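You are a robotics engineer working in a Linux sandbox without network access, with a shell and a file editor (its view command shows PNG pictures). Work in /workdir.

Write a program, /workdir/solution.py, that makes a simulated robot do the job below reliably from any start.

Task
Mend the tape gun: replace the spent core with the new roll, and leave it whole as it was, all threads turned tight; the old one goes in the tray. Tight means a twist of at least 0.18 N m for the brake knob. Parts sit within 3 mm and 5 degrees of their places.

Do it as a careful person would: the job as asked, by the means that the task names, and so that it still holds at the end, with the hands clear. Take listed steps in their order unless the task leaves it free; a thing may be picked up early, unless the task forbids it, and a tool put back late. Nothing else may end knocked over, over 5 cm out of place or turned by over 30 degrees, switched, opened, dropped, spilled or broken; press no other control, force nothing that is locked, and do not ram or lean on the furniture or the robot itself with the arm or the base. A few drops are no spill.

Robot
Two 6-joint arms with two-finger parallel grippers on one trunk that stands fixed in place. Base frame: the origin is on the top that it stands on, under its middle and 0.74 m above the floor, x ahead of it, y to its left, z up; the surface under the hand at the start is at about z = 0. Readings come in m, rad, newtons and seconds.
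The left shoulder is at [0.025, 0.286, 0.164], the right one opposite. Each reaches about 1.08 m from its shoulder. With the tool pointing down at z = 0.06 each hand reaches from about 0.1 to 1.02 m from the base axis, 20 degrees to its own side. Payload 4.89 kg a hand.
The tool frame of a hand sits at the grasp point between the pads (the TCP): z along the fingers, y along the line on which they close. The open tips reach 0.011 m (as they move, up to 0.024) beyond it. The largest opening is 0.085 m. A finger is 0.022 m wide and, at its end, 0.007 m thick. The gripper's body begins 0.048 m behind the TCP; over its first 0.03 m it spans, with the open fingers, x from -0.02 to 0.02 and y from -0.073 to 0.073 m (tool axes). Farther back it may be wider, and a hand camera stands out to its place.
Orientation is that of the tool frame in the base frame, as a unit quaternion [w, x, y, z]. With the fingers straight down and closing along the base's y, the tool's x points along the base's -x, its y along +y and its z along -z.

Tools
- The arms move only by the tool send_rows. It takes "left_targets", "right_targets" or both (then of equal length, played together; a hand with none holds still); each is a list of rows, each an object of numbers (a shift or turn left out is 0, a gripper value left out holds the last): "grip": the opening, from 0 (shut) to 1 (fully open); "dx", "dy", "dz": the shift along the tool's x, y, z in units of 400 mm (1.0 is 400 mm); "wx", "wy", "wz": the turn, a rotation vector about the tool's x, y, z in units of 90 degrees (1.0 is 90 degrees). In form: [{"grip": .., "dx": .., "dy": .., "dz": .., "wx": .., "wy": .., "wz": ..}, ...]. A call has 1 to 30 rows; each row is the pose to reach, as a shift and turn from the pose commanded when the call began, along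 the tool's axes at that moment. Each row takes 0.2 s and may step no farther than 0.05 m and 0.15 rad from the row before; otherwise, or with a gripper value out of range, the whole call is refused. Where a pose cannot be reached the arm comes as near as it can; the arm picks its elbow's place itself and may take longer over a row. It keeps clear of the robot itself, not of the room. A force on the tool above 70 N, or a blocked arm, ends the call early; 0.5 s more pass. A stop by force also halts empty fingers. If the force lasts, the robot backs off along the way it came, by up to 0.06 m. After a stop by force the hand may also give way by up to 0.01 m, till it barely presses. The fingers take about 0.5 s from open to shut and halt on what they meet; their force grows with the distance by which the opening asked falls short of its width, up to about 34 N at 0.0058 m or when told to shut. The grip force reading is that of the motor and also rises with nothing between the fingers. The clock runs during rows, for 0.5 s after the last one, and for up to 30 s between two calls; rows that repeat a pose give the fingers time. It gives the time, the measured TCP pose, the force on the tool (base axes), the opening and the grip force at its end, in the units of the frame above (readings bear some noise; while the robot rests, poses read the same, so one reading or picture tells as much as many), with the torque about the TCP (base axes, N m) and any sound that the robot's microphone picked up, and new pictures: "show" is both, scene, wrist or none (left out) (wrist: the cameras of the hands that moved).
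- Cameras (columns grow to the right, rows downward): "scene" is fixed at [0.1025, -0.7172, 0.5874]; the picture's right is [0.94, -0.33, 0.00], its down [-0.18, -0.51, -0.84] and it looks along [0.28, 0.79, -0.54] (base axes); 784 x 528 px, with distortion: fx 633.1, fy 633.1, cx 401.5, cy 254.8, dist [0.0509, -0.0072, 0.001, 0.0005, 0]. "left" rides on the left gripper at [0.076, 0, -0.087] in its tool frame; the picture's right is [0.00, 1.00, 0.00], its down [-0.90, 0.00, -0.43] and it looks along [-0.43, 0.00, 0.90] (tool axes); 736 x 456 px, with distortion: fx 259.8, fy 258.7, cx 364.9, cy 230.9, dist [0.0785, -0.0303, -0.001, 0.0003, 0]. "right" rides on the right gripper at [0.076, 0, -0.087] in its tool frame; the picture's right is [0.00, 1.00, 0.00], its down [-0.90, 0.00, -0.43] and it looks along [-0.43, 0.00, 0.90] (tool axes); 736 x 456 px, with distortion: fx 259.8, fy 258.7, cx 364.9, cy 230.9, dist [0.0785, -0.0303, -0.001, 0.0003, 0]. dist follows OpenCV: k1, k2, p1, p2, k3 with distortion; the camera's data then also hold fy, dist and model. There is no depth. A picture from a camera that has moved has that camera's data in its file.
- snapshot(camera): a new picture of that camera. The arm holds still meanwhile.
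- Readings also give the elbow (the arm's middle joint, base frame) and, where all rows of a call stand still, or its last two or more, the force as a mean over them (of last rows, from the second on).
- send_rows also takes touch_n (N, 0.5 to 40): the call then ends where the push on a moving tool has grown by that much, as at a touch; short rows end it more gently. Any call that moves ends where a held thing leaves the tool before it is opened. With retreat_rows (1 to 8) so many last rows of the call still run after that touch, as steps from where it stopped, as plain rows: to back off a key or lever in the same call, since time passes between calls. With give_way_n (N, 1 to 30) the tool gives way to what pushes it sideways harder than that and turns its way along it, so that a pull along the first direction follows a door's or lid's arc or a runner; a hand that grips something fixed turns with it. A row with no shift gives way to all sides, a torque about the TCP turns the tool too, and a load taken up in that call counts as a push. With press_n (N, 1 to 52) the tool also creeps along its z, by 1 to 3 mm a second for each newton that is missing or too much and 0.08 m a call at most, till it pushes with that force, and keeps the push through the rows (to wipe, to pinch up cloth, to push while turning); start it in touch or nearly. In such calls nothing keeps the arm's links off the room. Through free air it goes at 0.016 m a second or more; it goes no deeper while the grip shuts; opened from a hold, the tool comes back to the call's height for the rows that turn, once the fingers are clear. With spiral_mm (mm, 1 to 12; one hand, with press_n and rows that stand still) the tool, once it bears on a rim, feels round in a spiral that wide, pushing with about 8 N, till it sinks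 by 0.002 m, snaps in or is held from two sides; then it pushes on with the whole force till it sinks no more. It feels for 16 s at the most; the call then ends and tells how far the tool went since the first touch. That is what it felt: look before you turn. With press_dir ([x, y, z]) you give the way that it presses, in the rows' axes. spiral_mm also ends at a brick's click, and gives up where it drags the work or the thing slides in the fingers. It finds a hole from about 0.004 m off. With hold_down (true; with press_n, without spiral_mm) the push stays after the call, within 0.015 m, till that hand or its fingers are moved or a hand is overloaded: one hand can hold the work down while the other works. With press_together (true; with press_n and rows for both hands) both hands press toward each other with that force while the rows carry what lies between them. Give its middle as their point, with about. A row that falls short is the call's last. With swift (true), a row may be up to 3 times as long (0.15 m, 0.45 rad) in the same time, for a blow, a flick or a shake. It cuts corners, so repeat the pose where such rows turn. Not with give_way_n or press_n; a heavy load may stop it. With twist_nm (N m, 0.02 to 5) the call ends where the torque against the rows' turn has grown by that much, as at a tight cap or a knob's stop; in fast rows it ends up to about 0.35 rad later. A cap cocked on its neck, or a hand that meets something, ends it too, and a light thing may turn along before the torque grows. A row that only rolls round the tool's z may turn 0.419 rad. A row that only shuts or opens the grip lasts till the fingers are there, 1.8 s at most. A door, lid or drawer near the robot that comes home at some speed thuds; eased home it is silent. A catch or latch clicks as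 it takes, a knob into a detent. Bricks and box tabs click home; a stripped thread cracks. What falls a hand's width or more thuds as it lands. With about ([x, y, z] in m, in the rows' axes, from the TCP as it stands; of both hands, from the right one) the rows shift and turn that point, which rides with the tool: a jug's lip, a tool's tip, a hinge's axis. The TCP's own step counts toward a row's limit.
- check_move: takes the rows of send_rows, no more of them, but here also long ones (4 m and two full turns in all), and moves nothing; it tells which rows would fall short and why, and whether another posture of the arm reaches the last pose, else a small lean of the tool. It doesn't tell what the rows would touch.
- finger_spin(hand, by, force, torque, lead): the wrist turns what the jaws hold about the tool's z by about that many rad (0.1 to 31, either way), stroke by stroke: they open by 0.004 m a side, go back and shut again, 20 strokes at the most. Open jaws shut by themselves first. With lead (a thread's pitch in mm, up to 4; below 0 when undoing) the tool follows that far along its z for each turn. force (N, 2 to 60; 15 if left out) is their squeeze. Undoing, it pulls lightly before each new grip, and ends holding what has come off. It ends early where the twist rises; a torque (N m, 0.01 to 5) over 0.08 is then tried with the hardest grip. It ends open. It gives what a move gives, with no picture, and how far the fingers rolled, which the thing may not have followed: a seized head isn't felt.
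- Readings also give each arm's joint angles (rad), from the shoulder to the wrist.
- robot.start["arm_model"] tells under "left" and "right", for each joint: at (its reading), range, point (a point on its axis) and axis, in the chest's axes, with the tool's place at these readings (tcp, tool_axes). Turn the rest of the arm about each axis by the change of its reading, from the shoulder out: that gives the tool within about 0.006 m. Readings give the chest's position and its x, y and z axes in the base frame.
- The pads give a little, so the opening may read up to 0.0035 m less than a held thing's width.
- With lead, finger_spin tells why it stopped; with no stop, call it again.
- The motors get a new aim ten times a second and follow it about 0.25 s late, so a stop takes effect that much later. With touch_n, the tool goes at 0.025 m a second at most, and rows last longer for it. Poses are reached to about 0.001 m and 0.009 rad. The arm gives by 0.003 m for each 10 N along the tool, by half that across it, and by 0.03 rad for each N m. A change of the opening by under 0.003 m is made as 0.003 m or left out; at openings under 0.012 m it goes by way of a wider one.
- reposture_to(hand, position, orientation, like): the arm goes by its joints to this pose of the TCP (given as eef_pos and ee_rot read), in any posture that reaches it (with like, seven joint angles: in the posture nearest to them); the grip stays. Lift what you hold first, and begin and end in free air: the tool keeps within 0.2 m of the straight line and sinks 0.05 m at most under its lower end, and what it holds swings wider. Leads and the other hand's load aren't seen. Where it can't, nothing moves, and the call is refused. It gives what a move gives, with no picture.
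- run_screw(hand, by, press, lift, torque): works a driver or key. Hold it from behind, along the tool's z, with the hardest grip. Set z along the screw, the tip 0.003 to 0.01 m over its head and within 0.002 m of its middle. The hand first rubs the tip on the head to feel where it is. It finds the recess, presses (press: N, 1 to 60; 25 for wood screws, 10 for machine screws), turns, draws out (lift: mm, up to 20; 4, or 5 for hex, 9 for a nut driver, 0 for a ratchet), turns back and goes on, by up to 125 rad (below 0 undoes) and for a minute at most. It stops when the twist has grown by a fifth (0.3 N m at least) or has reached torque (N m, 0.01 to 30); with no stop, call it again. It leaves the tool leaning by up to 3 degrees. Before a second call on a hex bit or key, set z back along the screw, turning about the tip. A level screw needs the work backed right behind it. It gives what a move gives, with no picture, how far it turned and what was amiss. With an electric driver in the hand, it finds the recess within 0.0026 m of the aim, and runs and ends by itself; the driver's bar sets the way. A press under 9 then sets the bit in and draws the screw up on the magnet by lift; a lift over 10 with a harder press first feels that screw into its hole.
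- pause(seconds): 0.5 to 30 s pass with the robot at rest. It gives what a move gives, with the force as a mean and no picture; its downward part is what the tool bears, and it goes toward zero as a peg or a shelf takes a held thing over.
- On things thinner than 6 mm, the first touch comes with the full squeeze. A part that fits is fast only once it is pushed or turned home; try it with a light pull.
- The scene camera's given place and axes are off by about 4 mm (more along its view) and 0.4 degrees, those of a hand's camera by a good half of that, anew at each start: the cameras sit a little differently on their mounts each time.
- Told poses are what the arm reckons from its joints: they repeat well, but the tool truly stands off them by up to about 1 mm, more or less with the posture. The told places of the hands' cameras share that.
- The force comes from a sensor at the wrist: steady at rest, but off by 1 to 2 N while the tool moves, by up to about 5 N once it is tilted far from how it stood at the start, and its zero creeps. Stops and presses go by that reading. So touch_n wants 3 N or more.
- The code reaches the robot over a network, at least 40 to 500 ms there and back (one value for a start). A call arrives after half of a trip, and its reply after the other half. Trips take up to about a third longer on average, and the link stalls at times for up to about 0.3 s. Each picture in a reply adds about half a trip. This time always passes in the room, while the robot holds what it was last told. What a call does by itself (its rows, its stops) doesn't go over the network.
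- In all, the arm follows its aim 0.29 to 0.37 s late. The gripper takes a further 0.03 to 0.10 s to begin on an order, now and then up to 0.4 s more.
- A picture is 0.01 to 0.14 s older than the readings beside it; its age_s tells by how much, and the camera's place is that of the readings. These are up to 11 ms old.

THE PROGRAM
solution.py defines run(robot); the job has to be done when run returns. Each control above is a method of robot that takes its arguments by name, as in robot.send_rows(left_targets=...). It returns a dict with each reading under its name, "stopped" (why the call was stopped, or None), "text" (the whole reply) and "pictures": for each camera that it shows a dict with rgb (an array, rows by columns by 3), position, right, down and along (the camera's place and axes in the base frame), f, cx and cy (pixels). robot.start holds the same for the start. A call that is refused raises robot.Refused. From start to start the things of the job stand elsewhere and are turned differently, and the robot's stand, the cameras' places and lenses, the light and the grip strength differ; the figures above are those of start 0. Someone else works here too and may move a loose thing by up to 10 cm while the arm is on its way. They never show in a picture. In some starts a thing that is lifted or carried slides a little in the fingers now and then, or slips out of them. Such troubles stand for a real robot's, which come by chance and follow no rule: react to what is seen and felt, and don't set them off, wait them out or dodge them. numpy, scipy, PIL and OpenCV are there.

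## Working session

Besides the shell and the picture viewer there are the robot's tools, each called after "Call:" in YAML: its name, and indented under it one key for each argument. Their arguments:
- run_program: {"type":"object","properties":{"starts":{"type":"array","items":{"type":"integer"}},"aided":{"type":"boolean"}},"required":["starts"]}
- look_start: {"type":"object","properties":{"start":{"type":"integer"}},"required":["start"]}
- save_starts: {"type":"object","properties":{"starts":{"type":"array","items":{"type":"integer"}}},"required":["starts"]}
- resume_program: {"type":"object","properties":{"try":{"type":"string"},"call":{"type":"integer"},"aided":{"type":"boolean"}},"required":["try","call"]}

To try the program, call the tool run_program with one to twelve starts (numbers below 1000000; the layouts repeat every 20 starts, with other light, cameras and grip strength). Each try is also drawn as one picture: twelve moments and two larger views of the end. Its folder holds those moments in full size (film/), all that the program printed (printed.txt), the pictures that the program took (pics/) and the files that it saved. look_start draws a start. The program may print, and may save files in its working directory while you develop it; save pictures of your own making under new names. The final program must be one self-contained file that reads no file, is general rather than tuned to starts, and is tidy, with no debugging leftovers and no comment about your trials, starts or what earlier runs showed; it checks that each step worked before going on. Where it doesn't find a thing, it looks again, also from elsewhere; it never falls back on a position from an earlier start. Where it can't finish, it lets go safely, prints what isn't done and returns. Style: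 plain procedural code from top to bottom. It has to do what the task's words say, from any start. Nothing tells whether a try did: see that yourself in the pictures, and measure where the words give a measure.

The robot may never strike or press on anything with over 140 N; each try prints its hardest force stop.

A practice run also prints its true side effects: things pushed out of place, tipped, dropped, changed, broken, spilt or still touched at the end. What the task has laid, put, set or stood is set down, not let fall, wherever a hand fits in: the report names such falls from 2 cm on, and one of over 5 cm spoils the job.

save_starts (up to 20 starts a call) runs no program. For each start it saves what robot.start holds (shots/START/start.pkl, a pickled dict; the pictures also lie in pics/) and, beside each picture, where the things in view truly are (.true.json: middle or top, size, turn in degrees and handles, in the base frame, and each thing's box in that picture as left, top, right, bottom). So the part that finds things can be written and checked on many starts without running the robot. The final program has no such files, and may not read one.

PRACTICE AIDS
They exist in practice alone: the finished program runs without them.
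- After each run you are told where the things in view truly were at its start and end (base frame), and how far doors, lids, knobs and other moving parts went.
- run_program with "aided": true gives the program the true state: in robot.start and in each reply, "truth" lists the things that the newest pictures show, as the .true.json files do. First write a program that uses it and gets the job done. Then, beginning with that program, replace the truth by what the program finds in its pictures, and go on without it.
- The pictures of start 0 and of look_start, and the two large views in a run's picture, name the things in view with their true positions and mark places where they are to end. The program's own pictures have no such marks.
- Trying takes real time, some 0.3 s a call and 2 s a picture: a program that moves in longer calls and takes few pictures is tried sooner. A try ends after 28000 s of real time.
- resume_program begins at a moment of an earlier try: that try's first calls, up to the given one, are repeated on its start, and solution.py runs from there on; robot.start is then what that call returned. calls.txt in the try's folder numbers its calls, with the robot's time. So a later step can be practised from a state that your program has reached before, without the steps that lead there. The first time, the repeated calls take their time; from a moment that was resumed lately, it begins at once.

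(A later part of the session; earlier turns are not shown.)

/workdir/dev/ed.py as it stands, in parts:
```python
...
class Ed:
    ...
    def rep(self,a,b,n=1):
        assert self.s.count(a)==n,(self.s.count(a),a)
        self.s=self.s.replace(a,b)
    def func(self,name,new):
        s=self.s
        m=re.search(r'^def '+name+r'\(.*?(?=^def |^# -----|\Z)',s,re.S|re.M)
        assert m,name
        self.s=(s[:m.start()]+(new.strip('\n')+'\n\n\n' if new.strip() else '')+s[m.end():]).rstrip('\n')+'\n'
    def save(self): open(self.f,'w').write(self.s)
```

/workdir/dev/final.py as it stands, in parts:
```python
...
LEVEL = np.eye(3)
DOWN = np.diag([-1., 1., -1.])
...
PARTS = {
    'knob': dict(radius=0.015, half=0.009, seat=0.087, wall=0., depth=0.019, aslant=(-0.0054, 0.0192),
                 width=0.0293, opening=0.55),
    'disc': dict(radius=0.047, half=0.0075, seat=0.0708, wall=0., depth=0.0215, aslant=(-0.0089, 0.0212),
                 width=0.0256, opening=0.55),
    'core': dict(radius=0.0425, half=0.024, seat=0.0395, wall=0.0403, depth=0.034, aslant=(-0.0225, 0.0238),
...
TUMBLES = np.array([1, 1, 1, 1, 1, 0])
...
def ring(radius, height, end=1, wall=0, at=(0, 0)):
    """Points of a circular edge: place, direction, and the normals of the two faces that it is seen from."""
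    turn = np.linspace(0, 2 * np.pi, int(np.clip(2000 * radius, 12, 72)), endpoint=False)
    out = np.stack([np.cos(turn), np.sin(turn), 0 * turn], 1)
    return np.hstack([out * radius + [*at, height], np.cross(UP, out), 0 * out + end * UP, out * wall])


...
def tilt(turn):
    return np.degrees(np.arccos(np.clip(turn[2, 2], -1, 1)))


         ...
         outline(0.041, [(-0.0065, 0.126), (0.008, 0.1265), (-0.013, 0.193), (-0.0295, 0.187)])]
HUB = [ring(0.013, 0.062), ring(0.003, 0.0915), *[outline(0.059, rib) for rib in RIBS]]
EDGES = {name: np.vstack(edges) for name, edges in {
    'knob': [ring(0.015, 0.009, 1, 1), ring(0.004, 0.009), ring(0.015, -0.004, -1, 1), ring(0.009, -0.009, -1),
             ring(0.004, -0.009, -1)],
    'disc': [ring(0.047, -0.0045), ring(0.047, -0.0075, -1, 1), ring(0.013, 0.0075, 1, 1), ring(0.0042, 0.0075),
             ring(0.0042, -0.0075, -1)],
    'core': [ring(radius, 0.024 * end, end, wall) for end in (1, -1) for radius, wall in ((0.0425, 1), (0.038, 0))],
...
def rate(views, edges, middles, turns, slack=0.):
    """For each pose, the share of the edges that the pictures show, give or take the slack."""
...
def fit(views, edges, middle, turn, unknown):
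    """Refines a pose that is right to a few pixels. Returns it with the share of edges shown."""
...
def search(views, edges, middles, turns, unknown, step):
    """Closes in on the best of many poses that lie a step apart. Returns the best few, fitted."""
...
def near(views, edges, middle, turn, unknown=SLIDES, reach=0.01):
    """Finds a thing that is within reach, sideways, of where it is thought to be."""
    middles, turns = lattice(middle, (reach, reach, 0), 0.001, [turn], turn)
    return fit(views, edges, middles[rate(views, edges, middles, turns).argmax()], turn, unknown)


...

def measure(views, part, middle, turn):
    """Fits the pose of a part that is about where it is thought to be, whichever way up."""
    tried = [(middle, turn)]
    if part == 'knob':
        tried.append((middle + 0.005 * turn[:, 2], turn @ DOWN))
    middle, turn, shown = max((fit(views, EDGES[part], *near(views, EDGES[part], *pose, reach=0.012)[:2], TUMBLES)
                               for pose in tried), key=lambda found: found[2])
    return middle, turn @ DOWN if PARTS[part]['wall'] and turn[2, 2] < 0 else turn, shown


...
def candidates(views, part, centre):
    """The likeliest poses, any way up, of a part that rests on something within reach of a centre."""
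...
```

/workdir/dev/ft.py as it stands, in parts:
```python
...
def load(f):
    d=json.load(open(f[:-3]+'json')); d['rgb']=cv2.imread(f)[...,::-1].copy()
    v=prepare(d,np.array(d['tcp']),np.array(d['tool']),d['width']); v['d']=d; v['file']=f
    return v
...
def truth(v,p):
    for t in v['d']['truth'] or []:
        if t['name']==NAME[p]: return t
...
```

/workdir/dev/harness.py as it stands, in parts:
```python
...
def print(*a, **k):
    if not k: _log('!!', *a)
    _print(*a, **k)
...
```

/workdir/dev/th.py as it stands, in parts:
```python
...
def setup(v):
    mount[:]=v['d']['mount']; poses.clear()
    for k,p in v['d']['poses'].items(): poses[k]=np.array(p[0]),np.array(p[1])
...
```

```bash
cd /workdir; sed -n 760,1025p dev/final.py; cat dev/x3.py; cat dev/harness.py; cat dev/build.sh; cat dev/sm.sh; cat dev/ed.py; ls runs | tail -30
```

```text
    The part ends upright. If the hand has it by its underside, it ends on its side, with its top within reach."""
    spec, up = PARTS[held['part']], held['turn'][:, 2]
    middle, yaws = foot + spec['half'] * UP, wanted + np.arange(-360, 361, 10)
    if up[2] > 0:
        middle, yaws = foot + spec['radius'] * UP, yaws[np.abs(yaws - 35) > 60]
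        up = (up[2] * up - UP) / np.hypot(*up[:2])
    turns = [[yaw, *-lean_to(orientation([yaw, 0, 0]) @ up)] for yaw in yaws]
    choices = [(middle - orientation(angles) @ held['middle'], angles, 0) for angles in turns]
    place, angles, _ = roomiest(robot, held['part'], choices, wanted)
    travel(robot, place + above * UP, angles)
    return place, angles


def set_down(robot, spot):
    """Lowers the held part until it stands at a spot, and lets go."""
    part = held['part']
    place, _ = bring(robot, spot, 0.052, aim['right'][3])
    if not move(robot, place - 0.014 * UP, touch_n=4):
        raise Mishap(f'nothing took the weight of the {part}')
    if tool_pose()[0][2] > place[2] + 0.016:
        poses['obstacle'] = spot, LEVEL
        raise Mishap(f'something is in the way of the {part}')
    let_go(robot)
    rise(robot, 0.035)


def hold_gun(robot):
    """The left hand takes the gun by its handle."""
    if aim['left'][2] > 0.06:
        hub, turn = poses['gun']
        place, yaw = hub + turn @ HANDLE_GRIP, (heading(turn) - 69 + 90) % 180 - 90
        move(robot, place + [0, 0.12, 0.18], [yaw, 0, 0], 'left', grip=0.75)
        move(robot, place + spun(yaw) @ [-0.02, 0, 0.08], pitched(yaw, -12), 'left')
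        stopped = move(robot, place, hand='left', touch_n=6)
        move(robot, hand='left', grip=0.75 if stopped else 0)
        if not 0.025 < reading['left_grip_width'] < 0.048:
            raise Mishap('the left hand did not get hold of the gun')


def free_gun(robot):
    """The left hand lets go and withdraws to the side."""
    if aim['left'][1] < 0.5:
        move(robot, hand='left', grip=0.75)
        move(robot, [aim['left'][0] - 0.02, aim['left'][1], max(aim['left'][2], 0.16)], hand='left')
        move(robot, [0.36, 0.62, 0.34], [0, 0, 0], 'left')


# ---------------------------------------------------------------- the steps of the job

def pull_holds(robot, by, rest):
    """Lifts the gripped knob a little and tells whether the thread holds it back."""
    rise(robot, by, hold=4)
    return reading['right_wrist_force'][2] < rest - 2.5


def unscrew(robot):
    """Turns the knob off its thread, stroke by stroke, and ends holding it."""
    hold_gun(robot)
    find(robot, 'knob')
    middle = poses['knob'][0].copy()
    travel(robot, middle + 0.045 * UP, [183, 0, 0], grip=0.5)
    for _ in range(14):
        place = middle + PARTS['knob']['depth'] * UP
        move(robot, hold=3)
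        rest = reading['right_wrist_force'][2]
        move(robot, angles=[-105, *aim['right'][4:]])
        align(robot, [*place[:2], aim['right'][2]], [-105, 0, 0])
        if move(robot, place, touch_n=8):
            raise Mishap('the fingers met something on the way to the knob')
        shut(robot, 'knob')
        move(robot, place + PITCH * 0.8 * UP, [183, *aim['right'][4:]])
        middle[2] = min(middle[2] + PITCH * 0.8, seat('knob')[2] + 0.0075)
        poses['knob'] = middle.copy(), LEVEL
        if middle[2] > seat('knob')[2] + 0.0045:
            held.update(part='knob', middle=PARTS['knob']['depth'] * UP, turn=DOWN)
            if not pull_holds(robot, 0.003, rest) and not pull_holds(robot, 0.004, rest):
                return
            move(robot, middle + PARTS['knob']['depth'] * UP)
        let_go(robot)
    raise Mishap('the knob does not come off')


def lay_out(robot, part):
    """Leaves a part that has just been measured standing upright on the board. Turning it over takes two goes."""
    for _ in range(3):
        if laid_out(part):
            return
        if part == 'knob' and on_spindle(part):
            unscrew(robot)
        else:
            free_gun(robot)
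            pick(robot, part)
        set_down(robot, free_spot())
        free_gun(robot)
        find(robot, part)
    if not laid_out(part):
        raise Mishap(f'the {part} does not stand upright on the board')


def take_off(robot, part):
    find(robot, part)
    lay_out(robot, part)


def in_tray():
    middle, turn = poses['tray']
    offset = (poses['core'][0] - middle) @ turn
    return (np.abs(offset[:2]) < 0.032).all() and offset[2] < 0.041 and tilt(poses['core'][1]) < 5


def discard_core(robot):
    """Stands the spent core in the tray."""
    find_stand(robot, 'tray')
    find(robot, 'core')
    if tilt(poses['core'][1]) > 30:
        lay_out(robot, 'core')
    if not in_tray():
        pick(robot, 'core')
        set_down(robot, poses['tray'][0] + 0.013 * UP)
        find(robot, 'core', find_stand(robot, 'tray'))
    if not in_tray():
        raise Mishap('the core does not stand in the tray')


def slip_on(robot, part, rim):
    """Lowers the held part over the spindle, feeling for the way where it bears on a rim so far above its seat."""
    foot = seat(part) - PARTS[part]['half'] * UP
    place, angles = bring(robot, foot, rim + 0.008, wanted_yaw())
    if has_slid(robot):
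        place, angles = bring(robot, foot, rim + 0.008, wanted_yaw())
    align(robot, place + (rim + 0.008) * UP, angles)
    for attempt in range(3):
        if attempt == 2:
            move(robot, hold=3, press_n=6, spiral_mm=5)
        move(robot, [*aim['right'][:2], place[2] - 0.006], touch_n=5)
        if tool_pose()[0][2] < place[2] + 0.008:
            let_go(robot)
            rise(robot, 0.035)
            return
    raise Mishap(f'the {part} does not go on')


def put_on(robot, part, rim):
    """Seats the roll or the disc on the gun."""
    find(robot, part)
    if not seated(part):
        lay_out(robot, part)
        find_stand(robot, 'gun')
        pick(robot, part)
        slip_on(robot, part, rim)
        find(robot, part)
    if not seated(part):
        raise Mishap(f'the {part} does not sit in its place')


def start_knob(robot):
    """Fetches the knob and sets it on the tip of the spindle."""
    lay_out(robot, 'knob')
    hold_gun(robot)
    find_stand(robot, 'gun')
    pick(robot, 'knob')
    place = seat('knob') + held['middle'][2] * UP
    travel(robot, place + 0.019 * UP, [183, 0, 0])
    if has_slid(robot):
        raise Mishap('the knob slid in the fingers')
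    align(robot, place + 0.019 * UP, [183, 0, 0])
    move(robot, place + 0.003 * UP, touch_n=4)
    move(robot, angles=[-105, *aim['right'][4:]], press_n=4, twist_nm=0.12)
    if tool_pose()[0][2] > place[2] + 0.0095:
        move(robot, hold=3, press_n=5, spiral_mm=4)
    if tool_pose()[0][2] > place[2] + 0.0105:
        raise Mishap('the knob does not go on the spindle')
    let_go(robot)


def screw_on(robot):
    """Screws the knob down until it bears on the disc, then tightens it."""
    find(robot, 'knob')
    if on_spindle('knob'):
        hold_gun(robot)
    else:
        start_knob(robot)
    find(robot, 'knob')
    if not on_spindle('knob'):
        raise Mishap('the knob is not on the spindle')
    middle = poses['knob'][0].copy()
    travel(robot, middle + 0.04 * UP, [183, 0, 0], grip=0.5)
    for _ in range(12):
        align(robot, [*middle[:2], aim['right'][2]], [183, 0, 0])
        move(robot, middle + PARTS['knob']['depth'] * UP, touch_n=8)
        shut(robot, 'knob')
        bears = move(robot, angles=[-105, *aim['right'][4:]], press_n=3, twist_nm=0.12)
        let_go(robot)
        if bears:
            break
        middle[2] = max(middle[2] - PITCH * 0.8, seat('knob')[2])
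        move(robot, angles=[183, *aim['right'][4:]])
    else:
        raise Mishap('the knob does not come to bear')
    for torque in TIGHT:
        align(robot, [*middle[:2], seat('knob')[2] + PARTS['knob']['depth']], [110, 0, 0])
        reading.update(robot.finger_spin(hand='right', by=4., force=20, torque=torque, lead=1000 * PITCH))
        aim['right'] = measured()
        tight = 'torque asked for' in reading['text']
        if tight:
            break
    poses['knob'] = np.array([*middle[:2], seat('knob')[2]]), LEVEL
    find(robot, 'knob')
    if not (tight and seated('knob')):
        raise Mishap('the knob is not tight on its seat')
    free_gun(robot)


def back_off(robot):
    """Puts down what the right hand holds, and takes both hands away from the work."""
    for _ in range(3):
        try:
            if held:
                set_down(robot, free_spot())
        except Mishap as mishap:
            print(f'While putting a part down, {mishap}.')
    let_go(robot)
    move(robot, [*aim['right'][:2], max(aim['right'][2], 0.22)])
    free_gun(robot)


def get_ready(robot):
    """Raises both hands and takes the left one out of the way."""
    for hand in aim:
        move(robot, [*aim[hand][:2], 0.38], hand=hand)
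    free_gun(robot)


def run(robot):
    reading.update(robot.start)
    aim.update(left=measured('left'), right=measured('right'))
    steps = [('raise the hands', get_ready),
             ('find the things', survey),
             ('take the knob off', take_off, 'knob'),
             ('take the disc off', take_off, 'disc'),
             ('put the spent core in the tray', discard_core),
             ('put the new roll on', put_on, 'roll', 0.048),
             ('put the disc back', put_on, 'disc', 0.029),
             ('screw the knob back tight', screw_on)]
    failures = 0
    while steps and failures < TRIES:
        name, step, *details = steps[0]
        try:
            if failures:
                back_off(robot)
            step(robot, *details)
            steps, failures = steps[1:], 0
        except (Mishap, robot.Refused) as mishap:
            print(f'Trying to {name}: {mishap}.')
            failures += 1
    try:
        back_off(robot)
    except (Mishap, robot.Refused) as mishap:
        print(f'While withdrawing: {mishap}.')
    print('Not done: ' + '; '.join(step[0] for step in steps) + '.' if steps else 'The tape gun is reloaded.')

def _state(robot):
    reading.update(robot.start); aim.update(left=measured('left'), right=measured('right'))
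    mount[:] = [-0.00175949842697045, -0.0009604487425248666, -0.002875197770940478, 8.007821451623861e-05, 0.0002259023534652242, 2.437223142881234e-05]
    for k, v in {'gun': [[0.4071548050909373, 0.01974749228365022, -2.066448522426145e-09], [[0.17193475099605096, -0.9851083399301448, 1.0994902577252748e-09], [0.9851083399301448, 0.17193475099605096, -2.430384653463429e-10], [5.037863545192683e-11, 1.1249037805788982e-09, 0.9999999999999998]]], 'tray': [[0.35400234966925387, 0.2877518195672718, 5.596084561419128e-10], [[-0.01313574486026169, -0.9999137223815695, -2.5505808579305755e-12], [0.9999137223815695, -0.013135744860261691, 2.0645055650713875e-10], [-2.064662482241948e-10, 1.6152103664827445e-13, 0.9999999999999999]]], 'roll': [[0.4065282384669014, -0.29749201896786326, 0.03299999406200382], [[1.0, -1.5354818358578564e-15, -7.424618004637995e-11], [1.5354778030080904e-15, 1.0, -5.431726943120714e-11], [7.424618004638002e-11, 5.4317269431207024e-11, 1.0]]], 'knob': [[0.44785682042787467, -0.0800320045772267, 0.017300076020373457], [[-0.9567684139349346, -0.2908419456414319, 0.002272609059227873], [0.29084594671371927, -0.9567684139349346, 0.0016844514329840397], [0.0016844514329840397, 0.002272609059227873, 0.9999959989277127]]], 'disc': [[0.4071548050909373, 0.01974749228365022, 0.07079999793355148], [[1.0, 0.0, 0.0], [0.0, 1.0, 0.0], [0.0, 0.0, 1.0]]], 'core': [[0.4071548050909373, 0.01974749228365022, 0.03949999793355148], [[1.0, 0.0, 0.0], [0.0, 1.0, 0.0], [0.0, 0.0, 1.0]]], 'leaflet': [[0.5074443936034054, -0.002687594852451252, -2.112629129586535e-09], [[0.9999936187407149, 0.0035724610354835053, 6.3877495232027165e-12], [-0.0035724610354835014, 0.9999936187407149, 1.1246635563784538e-10], [-5.985927087997725e-12, -1.1248845794714522e-10, 0.9999999999999999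]]]}.items(): poses[k] = np.array(v[0]), np.array(v[1])

def _fake(part):
    m, t = poses[part]
    poses[part] = m, t @ DOWN
def _x(robot):
    _state(robot)
    find(robot, 'knob')
    for i in range(2):
        _fake('knob'); pick(robot, 'knob'); set_down(robot, free_spot()); 
        m, t = poses['knob']; poses['knob'] = m, t @ DOWN
        find(robot, 'knob')
        _log('## truth', _TR['brake knob'])
    poses['knob'] = poses['knob'][0] + [0.03, -0.04, 0.09], LEVEL
    take_off(robot, 'knob')
    _log('## truth', _TR['brake knob'])
    take_off(robot, 'disc')
    take_off(robot, 'core')
    _fake('core'); pick(robot, 'core'); held['turn'] = held['turn'] @ DOWN; set_down(robot, free_spot())
    poses['core'] = poses['core'][0] + [0.03, -0.04, 0.09], LEVEL
    discard_core(robot)
def run(robot):
    try: _x(_Spy(robot))
    except Exception: _log(traceback.format_exc())


# ======== development harness (not part of the program)
import json, time, traceback
np.set_printoptions(precision=4, suppress=True, linewidth=200)
_N = {'call': 0, 'pic': 0, 'depth': 0}; _TR = {}
def _log(*a):
    with open('log.txt', 'a') as f: print(' ' * _N['depth'] + ' '.join(str(x) for x in a), file=f)
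def _f(x, k=1000, d=1): return '[' + ' '.join(f'{v * k:.{d}f}' for v in np.ravel(x)) + ']'
_NAME = {'knob': 'brake knob', 'disc': 'keeper disc', 'core': 'spent core', 'roll': 'new roll', 'gun': 'green tape gun', 'tray': 'tray'}
def _tr(p):
    t = _TR.get(_NAME.get(p))
    return f"TRUE {_f(t['centre'], d=0)} y{t['yaw']:.0f} t{t['tilt']}" if t else ''
class _Spy:
    def __init__(self, robot): self.robot = robot; self.start = robot.start; self.Refused = robot.Refused
    def __getattr__(self, name):
        def call(**kw):
            r = getattr(self.robot, name)(**kw); _N['call'] += 1
            if name == 'check_move':
                if 'every row' not in r['text']: _log('. check', r['text'][:100])
                return r
            reading.update(r)
            for t in r.get('truth') or []: _TR[t['name']] = t
            if name == 'snapshot':
                pic = r['pictures'][kw['camera']]; _N['pic'] += 1; n = f"v{_N['pic']:03d}"
                cv2.imwrite(n + '.png', pic['rgb'][..., ::-1])
                d = {k: (v.tolist() if hasattr(v, 'tolist') else v) for k, v in pic.items() if k != 'rgb'}
                d.update(tcp=tool_pose()[0].tolist(), tool=tool_pose()[1].tolist(), width=reading['right_grip_width'], truth=r.get('truth'), mount=mount.tolist(),
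                         poses={k: [v[0].tolist(), v[1].tolist()] for k, v in poses.items()})
                json.dump(d, open(n + '.json', 'w')); _log(f'. #{_N["call"]} snap {n}')
                return r
            h = 'left' if 'left_targets' in kw else 'right'; m = measured(h)
            opts = {k: v for k, v in kw.items() if 'targets' not in k}
            extra = ' | '.join(l for l in r['text'].split('\n') if not l.startswith(('left_', 'right_', 'chest', 'clock', 'left joints', 'right joints')))
            _log(f". #{_N['call']} {r['clock']:.0f}s {h[0]} {_f(m[:3])} {_f(m[3:], 1)} F{_f(r[h + '_wrist_force'], 1)} T{_f(r[h + '_wrist_torque'], 1, 2)} w{r[h + '_grip_width'] * 1000:.1f}", opts or '', extra[:260].replace('the force on the tool changed by as much as was asked', 'TOUCH'))
            return r
        return call
def _wrap(name, after=None):
    f = globals()[name]
    def g(*a, **k):
        tag = name + '(' + ','.join(x for x in a if isinstance(x, str)) + ')'
        if not after: _log('>', tag); _N['depth'] += 1
        t = time.process_time()
        try: r = f(*a, **k)
        finally:
            if not after: _N['depth'] -= 1
        if after: _log('=', tag, after(r, *a), f'{time.process_time() - t:.1f}cpu' if time.process_time() - t > 1.5 else '')
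        return r
    globals()[name] = g
def _p(r): return f'{_f(r[0])} h{heading(r[1]):.1f} t{tilt(r[1]):.1f}' + (f' q{r[2]:.2f}' if len(r) > 2 else '')
def _which(e): return next((k for k, v in EDGES.items() if v is e), '?')
for _n in 'survey unscrew take_off confirm lay_out discard_core slip_on put_on start_knob screw_on back_off pick set_down hunt turn_over'.split():
    if _n in globals(): _wrap(_n)
_wrap('search', lambda r, v, e, *a: f'{_which(e)} {_p(r[0])} {_tr(_which(e).split()[0])}')
_wrap('near', lambda r, v, e, *a: f'{_which(e)} {_p(r)}')
_wrap('measure', lambda r, v, p, *a: f'{_p(r)} {_tr(p)}')
_wrap('calibrate', lambda r, *a: f'{_p(r)} {_f(mount)} {_tr("knob")}')
_wrap('has_slid', lambda r, *a: f'{r} expected {_p(poses[held["part"]])}')
_wrap('stands_at', lambda r, v, n, *a: f'{r} {_p(poses[n])}')
_wrap('roomiest', lambda r, *a: f'{_f(r[0])} {_f(r[1], 1)} {r[2]}')
_wrap('candidates', lambda r, *a: ' ; '.join(_p(x) for x in r))
_wrap('free_spot', lambda r, *a: _f(r))
_print = print
def print(*a, **k):
    if not k: _log('!!', *a)
    _print(*a, **k)
_run = run
def run(robot):
    try: _run(_Spy(robot))
    except Exception: _log(traceback.format_exc()); _print('CRASH', traceback.format_exc()[-200:])
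#!/bin/bash
cd /workdir/dev; cat final.py harness.py "$@" > ../solution.py; python -c "import sys; sys.path.insert(0,'/workdir'); import solution" && echo built
#!/bin/bash
# short summary of runs
for d in "$@"; do echo "== $d"; grep -E "!!|has_slid\(\) True|spiral|rolled|Trace|Error|hunt" $d/log.txt | sed -E 's/ +\. (#[0-9]+) ([0-9]+s).*(spiral_mm|rolled)/ \1 \3/; s/the twist at the wrist rose to the torque asked for/OK/; s/; the commanded pose.*//' | cut -c1-170; done
import re
class Ed:
    def __init__(self, f='/workdir/dev/final.py'): self.f=f; self.s=open(f).read()
    def rep(self,a,b,n=1):
        assert self.s.count(a)==n,(self.s.count(a),a)
        self.s=self.s.replace(a,b)
    def func(self,name,new):
        s=self.s
        m=re.search(r'^def '+name+r'\(.*?(?=^def |^# -----|\Z)',s,re.S|re.M)
        assert m,name
        self.s=(s[:m.start()]+(new.strip('\n')+'\n\n\n' if new.strip() else '')+s[m.end():]).rstrip('\n')+'\n'
    def save(self): open(self.f,'w').write(self.s)
007_start2
007_start9
008_start12
008_start13
008_start16
008_start5
008_start7
008_start9
009_start9
010_start9
011_start100
011_start101
011_start102
012_start100
012_start101
013_start100
014_start102
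014_start103
014_start104
014_start105
014_start106
014_start107
014_start108
014_start109
014_start110
014_start111
015_start110
016_start110
017_start110
018_start110
```

```bash
cd /workdir/dev; cat ft.py; echo ------; cat th.py; ls ../runs/018_start110 | head -80; grep -n "measure" ../runs/018_start110/log.txt
```

```text
import glob, json, sys, time, numpy as np, cv2
import final as F
from final import *
np.set_printoptions(precision=1, suppress=True, linewidth=170)
NAME={'knob':'brake knob','disc':'keeper disc','core':'spent core','roll':'new roll','gun':'green tape gun','tray':'tray','leaflet':'leaflet'}
def load(f):
    d=json.load(open(f[:-3]+'json')); d['rgb']=cv2.imread(f)[...,::-1].copy()
    v=prepare(d,np.array(d['tcp']),np.array(d['tool']),d['width']); v['d']=d; v['file']=f
    return v
def V(d,pat): return [load(f) for f in sorted(glob.glob(f'{d}/{pat}.png'))]
def truth(v,p):
    for t in v['d']['truth'] or []:
        if t['name']==NAME[p]: return t
def tru(v,p): return np.array(truth(v,p)['centre']) if truth(v,p) else np.full(3,np.nan)
def draw(v,items,zoom=1,crop=None,gamma=0.7):
    im=np.clip(np.exp(v['log'])-30,0,255); im=((im/255)**gamma*255*(0.6+0.4*v['clear'][...,None])).astype('uint8')
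    o=np.zeros(2)
    if crop is not None:
        o=np.clip(project(v,crop[0]).round()-crop[1],0,np.array(im.shape[1::-1])-2*crop[1]).astype(int); im=im[o[1]:o[1]+2*crop[1],o[0]:o[0]+2*crop[1]]
    im=cv2.resize(im,None,fx=zoom,fy=zoom,interpolation=cv2.INTER_CUBIC)
    for k,(e,c,R) in enumerate(items):
        e=e[facing(e,((camera(v)[0]-c)@R)[None])[0]]
        for u in (project(v,c+e[:,:3]@R.T)-o+0.5)*zoom-0.5:
            if np.abs(u).max()<5000: cv2.circle(im,tuple(u.round().astype(int)),int(zoom>1.5),[(255,0,255),(0,255,255),(255,60,0)][k%3],-1)
    return im
def save(ims,cols,f='/tmp/m.png'):
    ims=ims+[0*ims[0]]*(-len(ims)%cols)
    cv2.imwrite(f,np.vstack([np.hstack(ims[i:i+cols]) for i in range(0,len(ims),cols)])[...,::-1])
------
import sys; sys.path.insert(0,'/workdir/dev')
from ft import *
def setup(v):
    mount[:]=v['d']['mount']; poses.clear()
    for k,p in v['d']['poses'].items(): poses[k]=np.array(p[0]),np.array(p[1])
def test(d,ns,part,centre=None):
    vs=[load(f'/workdir/runs/{d}/v{n:03d}.png') for n in ns]; setup(vs[0]); t=time.time()
    c=candidates(vs,part,poses[part][0] if centre is None else np.array(centre))
    print(d,part,'truth',tru(vs[1],part)*1000,(truth(vs[1],part) or {}).get('tilt'),f'{time.time()-t:.0f}s')
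    for m,R in c: print('   ',m*1000,f'{tilt(R):.0f}',rate(vs,EDGES[part],m[None],R[None]).round(2))
if __name__=='__main__':
    test('017_start110',range(11,15),'knob')
    test('017_start110',range(21,25),'knob',[0.27,0.02,0])
    test('017_start110',range(31,35),'knob',[0.43,0.02,0])
    test('017_start110',range(37,41),'knob',[0.27,-0.2,0])
    test('017_start110',range(45,49),'knob',[0.43,-0.2,0])
    test('014_start104',range(49,53),'disc')
calls.txt
film
film.png
log.txt
pics
printed.txt
solution.py
v001.json
v001.png
v002.json
v002.png
v003.json
v003.png
v004.json
v004.png
v005.json
v005.png
v006.json
v006.png
v007.json
v007.png
v008.json
v008.png
v009.json
v009.png
v010.json
v010.png
v011.json
v011.png
v012.json
v012.png
v013.json
v013.png
v014.json
v014.png
v015.json
v015.png
v016.json
v016.png
v017.json
v017.png
v018.json
v018.png
v019.json
v019.png
v020.json
v020.png
v021.json
v021.png
v022.json
v022.png
v023.json
v023.png
v024.json
v024.png
v025.json
v025.png
v026.json
v026.png
v027.json
v027.png
v028.json
v028.png
v029.json
v029.png
v030.json
v030.png
v031.json
v031.png
v032.json
v032.png
v033.json
v033.png
v034.json
v034.png
v035.json
v035.png
v036.json
v036.png
v037.json
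8: = measure(knob) [448.8 -80.8 16.7] h163.1 t2.4 q0.88 TRUE [449 -80 18] y-160 t0 
34: = measure(knob) [325.1 -136.8 22.7] h11.4 t88.3 q0.59 TRUE [325 -136 23] y-170 t90 
61: = measure(knob) [328.2 -136.8 14.1] h-154.3 t1.4 q0.84 TRUE [328 -137 18] y-171 t180 
72:  = measure(knob) [351.4 -168.9 103.8] h-0.0 t0.7 q0.02 TRUE [328 -137 18] y-171 t180 
93:   = measure(knob) [328.2 -136.9 14.5] h-1.6 t1.2 q0.84 TRUE [328 -137 18] y-171 t180 
103:  = measure(disc) [408.3 21.0 71.3] h0.0 t1.0 q0.80 TRUE [408 21 71] y81 t0 
135:   = measure(disc) [423.4 -109.2 16.5] h0.1 t1.5 q0.76 TRUE [423 -109 17] y81 t0 
143:  = measure(core) [408.0 21.3 39.5] h-0.0 t0.3 q0.87 TRUE [408 21 40] y81 t0 
176:   = measure(core) [238.1 -188.4 32.4] h-0.0 t0.9 q0.87 TRUE [238 -189 33] y81 t0 
214:  = measure(core) [277.8 -281.5 139.4] h0.0 t0.6 q0.08 TRUE [249 -242 51] y-127 t90 
236:   = measure(core) [249.9 -242.1 50.4] h-126.7 t89.5 q0.76 TRUE [249 -242 51] y-127 t90 
263:   = measure(core) [236.4 -238.7 32.7] h1.5 t0.7 q0.90 TRUE [236 -239 33] y151 t0 
290:  = measure(core) [353.4 289.0 37.8] h0.1 t0.1 q0.81 TRUE [353 289 37] y152 t0 
```

```bash
cd /workdir/dev; python - <<'E'
from ed import *
e=Ed()
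e.rep("""HUB = [ring(0.013, 0.062)""","""COLLAR = ring(0.0085, -0.009, -1)
HUB = [ring(0.013, 0.062)""")
e.rep("""ring(0.015, -0.004, -1, 1), ring(0.009, -0.009, -1),
             ring(0.004, -0.009, -1)],""","""ring(0.015, -0.004, -1, 1), COLLAR, ring(0.004, -0.009, -1)],""")
e.func('measure','''
def measure(views, part, middle, turn):
    """Fits the pose of a part that is about where it is thought to be. The knob's collar tells which way up it is."""
    tried = [(middle, turn)] + [(middle + 0.005 * turn[:, 2], turn @ DOWN)] * (part == 'knob')
    fits = [fit(views, EDGES[part], *near(views, EDGES[part], *pose, reach=0.012)[:2], TUMBLES) for pose in tried]
    middle, turn, shown = max(fits, key=lambda found: found[2] + 0.6 * rate(views, COLLAR, found[0][None], found[1][None])[0])
    return middle, turn @ DOWN if PARTS[part]['wall'] and turn[2, 2] < 0 else turn, shown
''')
e.rep("except (Mishap, robot.Refused) as mishap:","except (Mishap, robot.Refused, ValueError) as mishap:",2)
e.save()
E
cat > tk.py <<'E'
import sys,re; sys.path.insert(0,'/workdir/dev')
from th import *
# every knob measure in the logs, done again
import glob
for d in sorted(glob.glob('/workdir/runs/01[4578]_*')):
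    L=open(d+'/log.txt').read().split('\n'); sn=[]
    for l in L:
        m=re.search(r'snap (v\d+)',l)
        if m: sn.append(m.group(1))
        m=re.search(r'= measure\(knob\) \[(.*?)\] h(\S+) t(\S+) q(\S+)',l)
        if m and float(m.group(4))>0.45:
            vs=[load(f'{d}/{n}.png') for n in sn[-2:]]; setup(vs[0])
            mid=np.array([float(x) for x in m.group(1).split()])/1000; t=float(m.group(3))
            if 20<t<160: 
                c=candidates(vs,'knob',mid)
                if not c: print('none'); continue
                mid,R=c[0]
            else: R=LEVEL if t<20 else DOWN
            out=[]
            for (a,b) in [(mid,R),(mid+0.005*R[:,2],R@DOWN)]:
                r=measure(vs,'knob',a,b); out.append(f'z{r[0][2]*1000:.1f} t{tilt(r[1]):.0f} h{np.degrees(np.arctan2(r[1][1,2],r[1][0,2])):.0f} q{r[2]:.2f}')
            T=truth(vs[-1],'knob')
            print(d[-12:],sn[-1],out,T and (T['centre'][2],T['tilt']))
E
timeout 550 python tk.py
```

```text
014_start102 v008 ['z87.2 t3 h66 q0.82', 'z87.2 t3 h66 q0.82'] (0.087, 0)
014_start102 v010 ['z87.6 t3 h76 q0.80', 'z87.6 t3 h76 q0.80'] (0.088, 0)
014_start102 v012 ['z17.1 t3 h70 q0.89', 'z17.1 t3 h70 q0.89'] (0.018, 0)
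014_start102 v042 ['z17.4 t3 h61 q0.90', 'z17.4 t3 h61 q0.90'] (0.018, 0)
014_start102 v048 ['z93.8 t3 h62 q0.87', 'z93.8 t3 h62 q0.87'] (0.094, 0)
014_start102 v050 ['z87.4 t3 h73 q0.80', 'z87.4 t3 h73 q0.80'] (0.087, 0)
014_start103 v008 ['z86.7 t2 h58 q0.76', 'z86.7 t2 h58 q0.76'] (0.087, 0)
014_start103 v010 ['z87.6 t2 h83 q0.73', 'z87.6 t2 h83 q0.73'] (0.088, 0)
014_start103 v012 ['z16.3 t3 h106 q0.86', 'z16.3 t3 h106 q0.86'] (0.018, 0)
014_start103 v042 ['z17.2 t2 h78 q0.86', 'z17.2 t2 h78 q0.86'] (0.018, 0)
014_start103 v048 ['z17.4 t2 h110 q0.89', 'z17.4 t2 h110 q0.89'] (0.018, 0)
014_start103 v054 ['z17.3 t3 h94 q0.87', 'z17.3 t3 h94 q0.87'] (0.018, 0)
014_start103 v060 ['z93.3 t3 h70 q0.80', 'z93.3 t3 h70 q0.80'] (0.094, 0)
014_start103 v062 ['z86.5 t2 h71 q0.73', 'z86.5 t2 h71 q0.73'] (0.087, 0)
014_start104 v008 ['z87.3 t2 h91 q0.72', 'z87.3 t2 h91 q0.72'] (0.087, 0)
014_start104 v010 ['z87.5 t3 h84 q0.74', 'z87.5 t3 h84 q0.74'] (0.088, 0)
014_start104 v012 ['z17.0 t3 h109 q0.87', 'z17.0 t3 h109 q0.87'] (0.018, 0)
014_start104 v086 ['z17.2 t2 h44 q0.90', 'z17.2 t2 h44 q0.90'] (0.018, 0)
014_start104 v092 ['z93.5 t3 h71 q0.79', 'z93.5 t3 h71 q0.79'] (0.094, 0)
014_start104 v094 ['z86.9 t3 h62 q0.74', 'z86.9 t3 h62 q0.74'] (0.087, 0)
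014_start105 v008 ['z87.7 t3 h80 q0.74', 'z87.7 t3 h80 q0.74'] (0.087, 0)
014_start105 v010 ['z87.9 t2 h94 q0.76', 'z87.9 t2 h94 q0.76'] (0.088, 0)
014_start105 v012 ['z94.6 t3 h74 q0.79', 'z94.6 t3 h74 q0.79'] (0.095, 0)
014_start105 v014 ['z94.8 t3 h83 q0.79', 'z94.8 t3 h83 q0.79'] (0.095, 0)
014_start105 v016 ['z16.0 t2 h82 q0.85', 'z16.0 t2 h82 q0.85'] (0.018, 0)
014_start105 v068 ['z16.5 t2 h84 q0.84', 'z16.5 t2 h84 q0.84'] (0.018, 0)
014_start105 v079 ['z17.5 t3 h106 q0.86', 'z17.5 t3 h106 q0.86'] (0.018, 0)
014_start105 v085 ['z94.5 t3 h86 q0.83', 'z94.5 t3 h86 q0.83'] (0.094, 0)
014_start105 v087 ['z87.5 t2 h63 q0.77', 'z87.5 t2 h63 q0.77'] (0.087, 0)
014_start106 v008 ['z87.8 t3 h89 q0.74', 'z87.8 t3 h89 q0.74'] (0.087, 0)
014_start106 v010 ['z87.8 t3 h90 q0.78', 'z87.8 t3 h90 q0.78'] (0.088, 0)
014_start106 v012 ['z16.9 t2 h55 q0.88', 'z16.9 t2 h55 q0.88'] (0.018, 0)
014_start106 v042 ['z17.1 t1 h54 q0.89', 'z17.1 t1 h54 q0.89'] (0.018, 0)
014_start106 v048 ['z93.7 t3 h67 q0.82', 'z93.7 t3 h67 q0.82'] (0.094, 0)
014_start106 v050 ['z87.4 t3 h95 q0.77', 'z87.4 t3 h95 q0.77'] (0.087, 0)
014_start107 v008 ['z87.5 t3 h82 q0.82', 'z87.5 t3 h82 q0.82'] (0.087, 0)
014_start107 v010 ['z87.8 t3 h82 q0.84', 'z87.8 t3 h82 q0.84'] (0.088, 0)
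014_start107 v012 ['z17.2 t3 h86 q0.90', 'z17.2 t3 h86 q0.90'] (0.018, 0)
014_start107 v042 ['z17.1 t3 h78 q0.91', 'z17.1 t3 h78 q0.91'] (0.018, 0)
014_start107 v048 ['z17.7 t3 h113 q0.90', 'z17.7 t3 h113 q0.90'] (0.018, 0)
014_start107 v054 ['z94.1 t3 h83 q0.87', 'z94.1 t3 h83 q0.87'] (0.094, 0)
014_start107 v056 ['z87.5 t3 h74 q0.79', 'z87.5 t3 h74 q0.79'] (0.087, 0)
014_start108 v008 ['z87.8 t3 h69 q0.81', 'z87.8 t3 h69 q0.81'] (0.087, 0)
014_start108 v010 ['z87.8 t2 h65 q0.83', 'z87.8 t2 h65 q0.83'] (0.088, 0)
014_start108 v012 ['z17.0 t3 h68 q0.90', 'z17.0 t3 h68 q0.90'] (0.018, 0)
014_start108 v053 ['z18.6 t2 h88 q0.89', 'z18.6 t2 h88 q0.89'] (0.018, 0)
014_start108 v059 ['z94.6 t4 h64 q0.86', 'z94.6 t4 h64 q0.86'] (0.094, 0)
014_start108 v061 ['z86.9 t2 h79 q0.83', 'z86.9 t2 h79 q0.83'] (0.087, 0)
014_start109 v008 ['z86.9 t3 h80 q0.78', 'z86.9 t3 h80 q0.78'] (0.087, 0)
014_start109 v010 ['z87.6 t2 h80 q0.78', 'z87.6 t2 h80 q0.78'] (0.088, 0)
014_start109 v012 ['z17.6 t2 h113 q0.87', 'z17.6 t2 h113 q0.87'] (0.018, 0)
014_start109 v053 ['z18.7 t1 h70 q0.89', 'z18.7 t1 h70 q0.89'] (0.018, 0)
014_start109 v059 ['z94.4 t3 h67 q0.83', 'z94.4 t3 h67 q0.83'] (0.094, 0)
014_start109 v061 ['z87.3 t2 h76 q0.76', 'z87.3 t2 h76 q0.76'] (0.087, 0)
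014_start110 v008 ['z87.3 t2 h57 q0.78', 'z87.3 t2 h57 q0.78'] (0.087, 0)
014_start110 v010 ['z87.5 t2 h77 q0.78', 'z87.5 t2 h77 q0.78'] (0.088, 0)
014_start110 v012 ['z17.1 t3 h75 q0.90', 'z17.1 t3 h75 q0.90'] (0.018, 0)
014_start110 v042 ['z17.2 t3 h79 q0.90', 'z17.2 t3 h79 q0.90'] (0.018, 0)
014_start110 v048 ['z94.5 t3 h78 q0.84', 'z94.5 t3 h78 q0.84'] (0.094, 0)
014_start110 v050 ['z87.3 t2 h86 q0.82', 'z87.3 t2 h86 q0.82'] (0.087, 0)
014_start111 v008 ['z87.7 t3 h72 q0.81', 'z87.7 t3 h72 q0.81'] (0.087, 0)
014_start111 v010 ['z87.6 t3 h77 q0.79', 'z87.6 t3 h77 q0.79'] (0.088, 0)
014_start111 v012 ['z17.4 t3 h77 q0.90', 'z17.4 t3 h77 q0.90'] (0.018, 0)
014_start111 v042 ['z17.3 t3 h65 q0.91', 'z17.3 t3 h65 q0.91'] (0.018, 0)
014_start111 v048 ['z94.4 t3 h88 q0.88', 'z94.4 t3 h88 q0.88'] (0.094, 0)
014_start111 v050 ['z87.7 t3 h66 q0.79', 'z87.7 t3 h66 q0.79'] (0.087, 0)
017_start110 v002 ['z16.9 t3 h80 q0.90', 'z16.9 t3 h80 q0.90'] (0.018, 0)
017_start110 v005 ['z23.7 t89 h10 q0.58', 'z23.7 t89 h10 q0.58'] (0.023, 90)
017_start110 v008 ['z23.1 t89 h9 q0.56', 'z23.1 t89 h9 q0.56'] (0.023, 90)
none
017_start110 v052 ['z22.3 t91 h-172 q0.66', 'z22.3 t91 h-172 q0.66'] (0.023, 90)
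017_start110 v055 ['z16.5 t3 h90 q0.90', 'z16.5 t3 h90 q0.90'] (0.018, 0)
018_start110 v002 ['z16.8 t3 h81 q0.90', 'z16.8 t3 h81 q0.90'] (0.018, 0)
018_start110 v005 ['z22.8 t89 h102 q0.56', 'z22.8 t89 h102 q0.56'] (0.023, 90)
018_start110 v008 ['z18.1 t178 h41 q0.76', 'z18.1 t178 h41 q0.76'] (0.018, 180)
018_start110 v016 ['z17.9 t178 h30 q0.77', 'z17.9 t178 h30 q0.77'] (0.018, 180)
```

```bash
cd /workdir/dev; ./build.sh
```

```text
built
```

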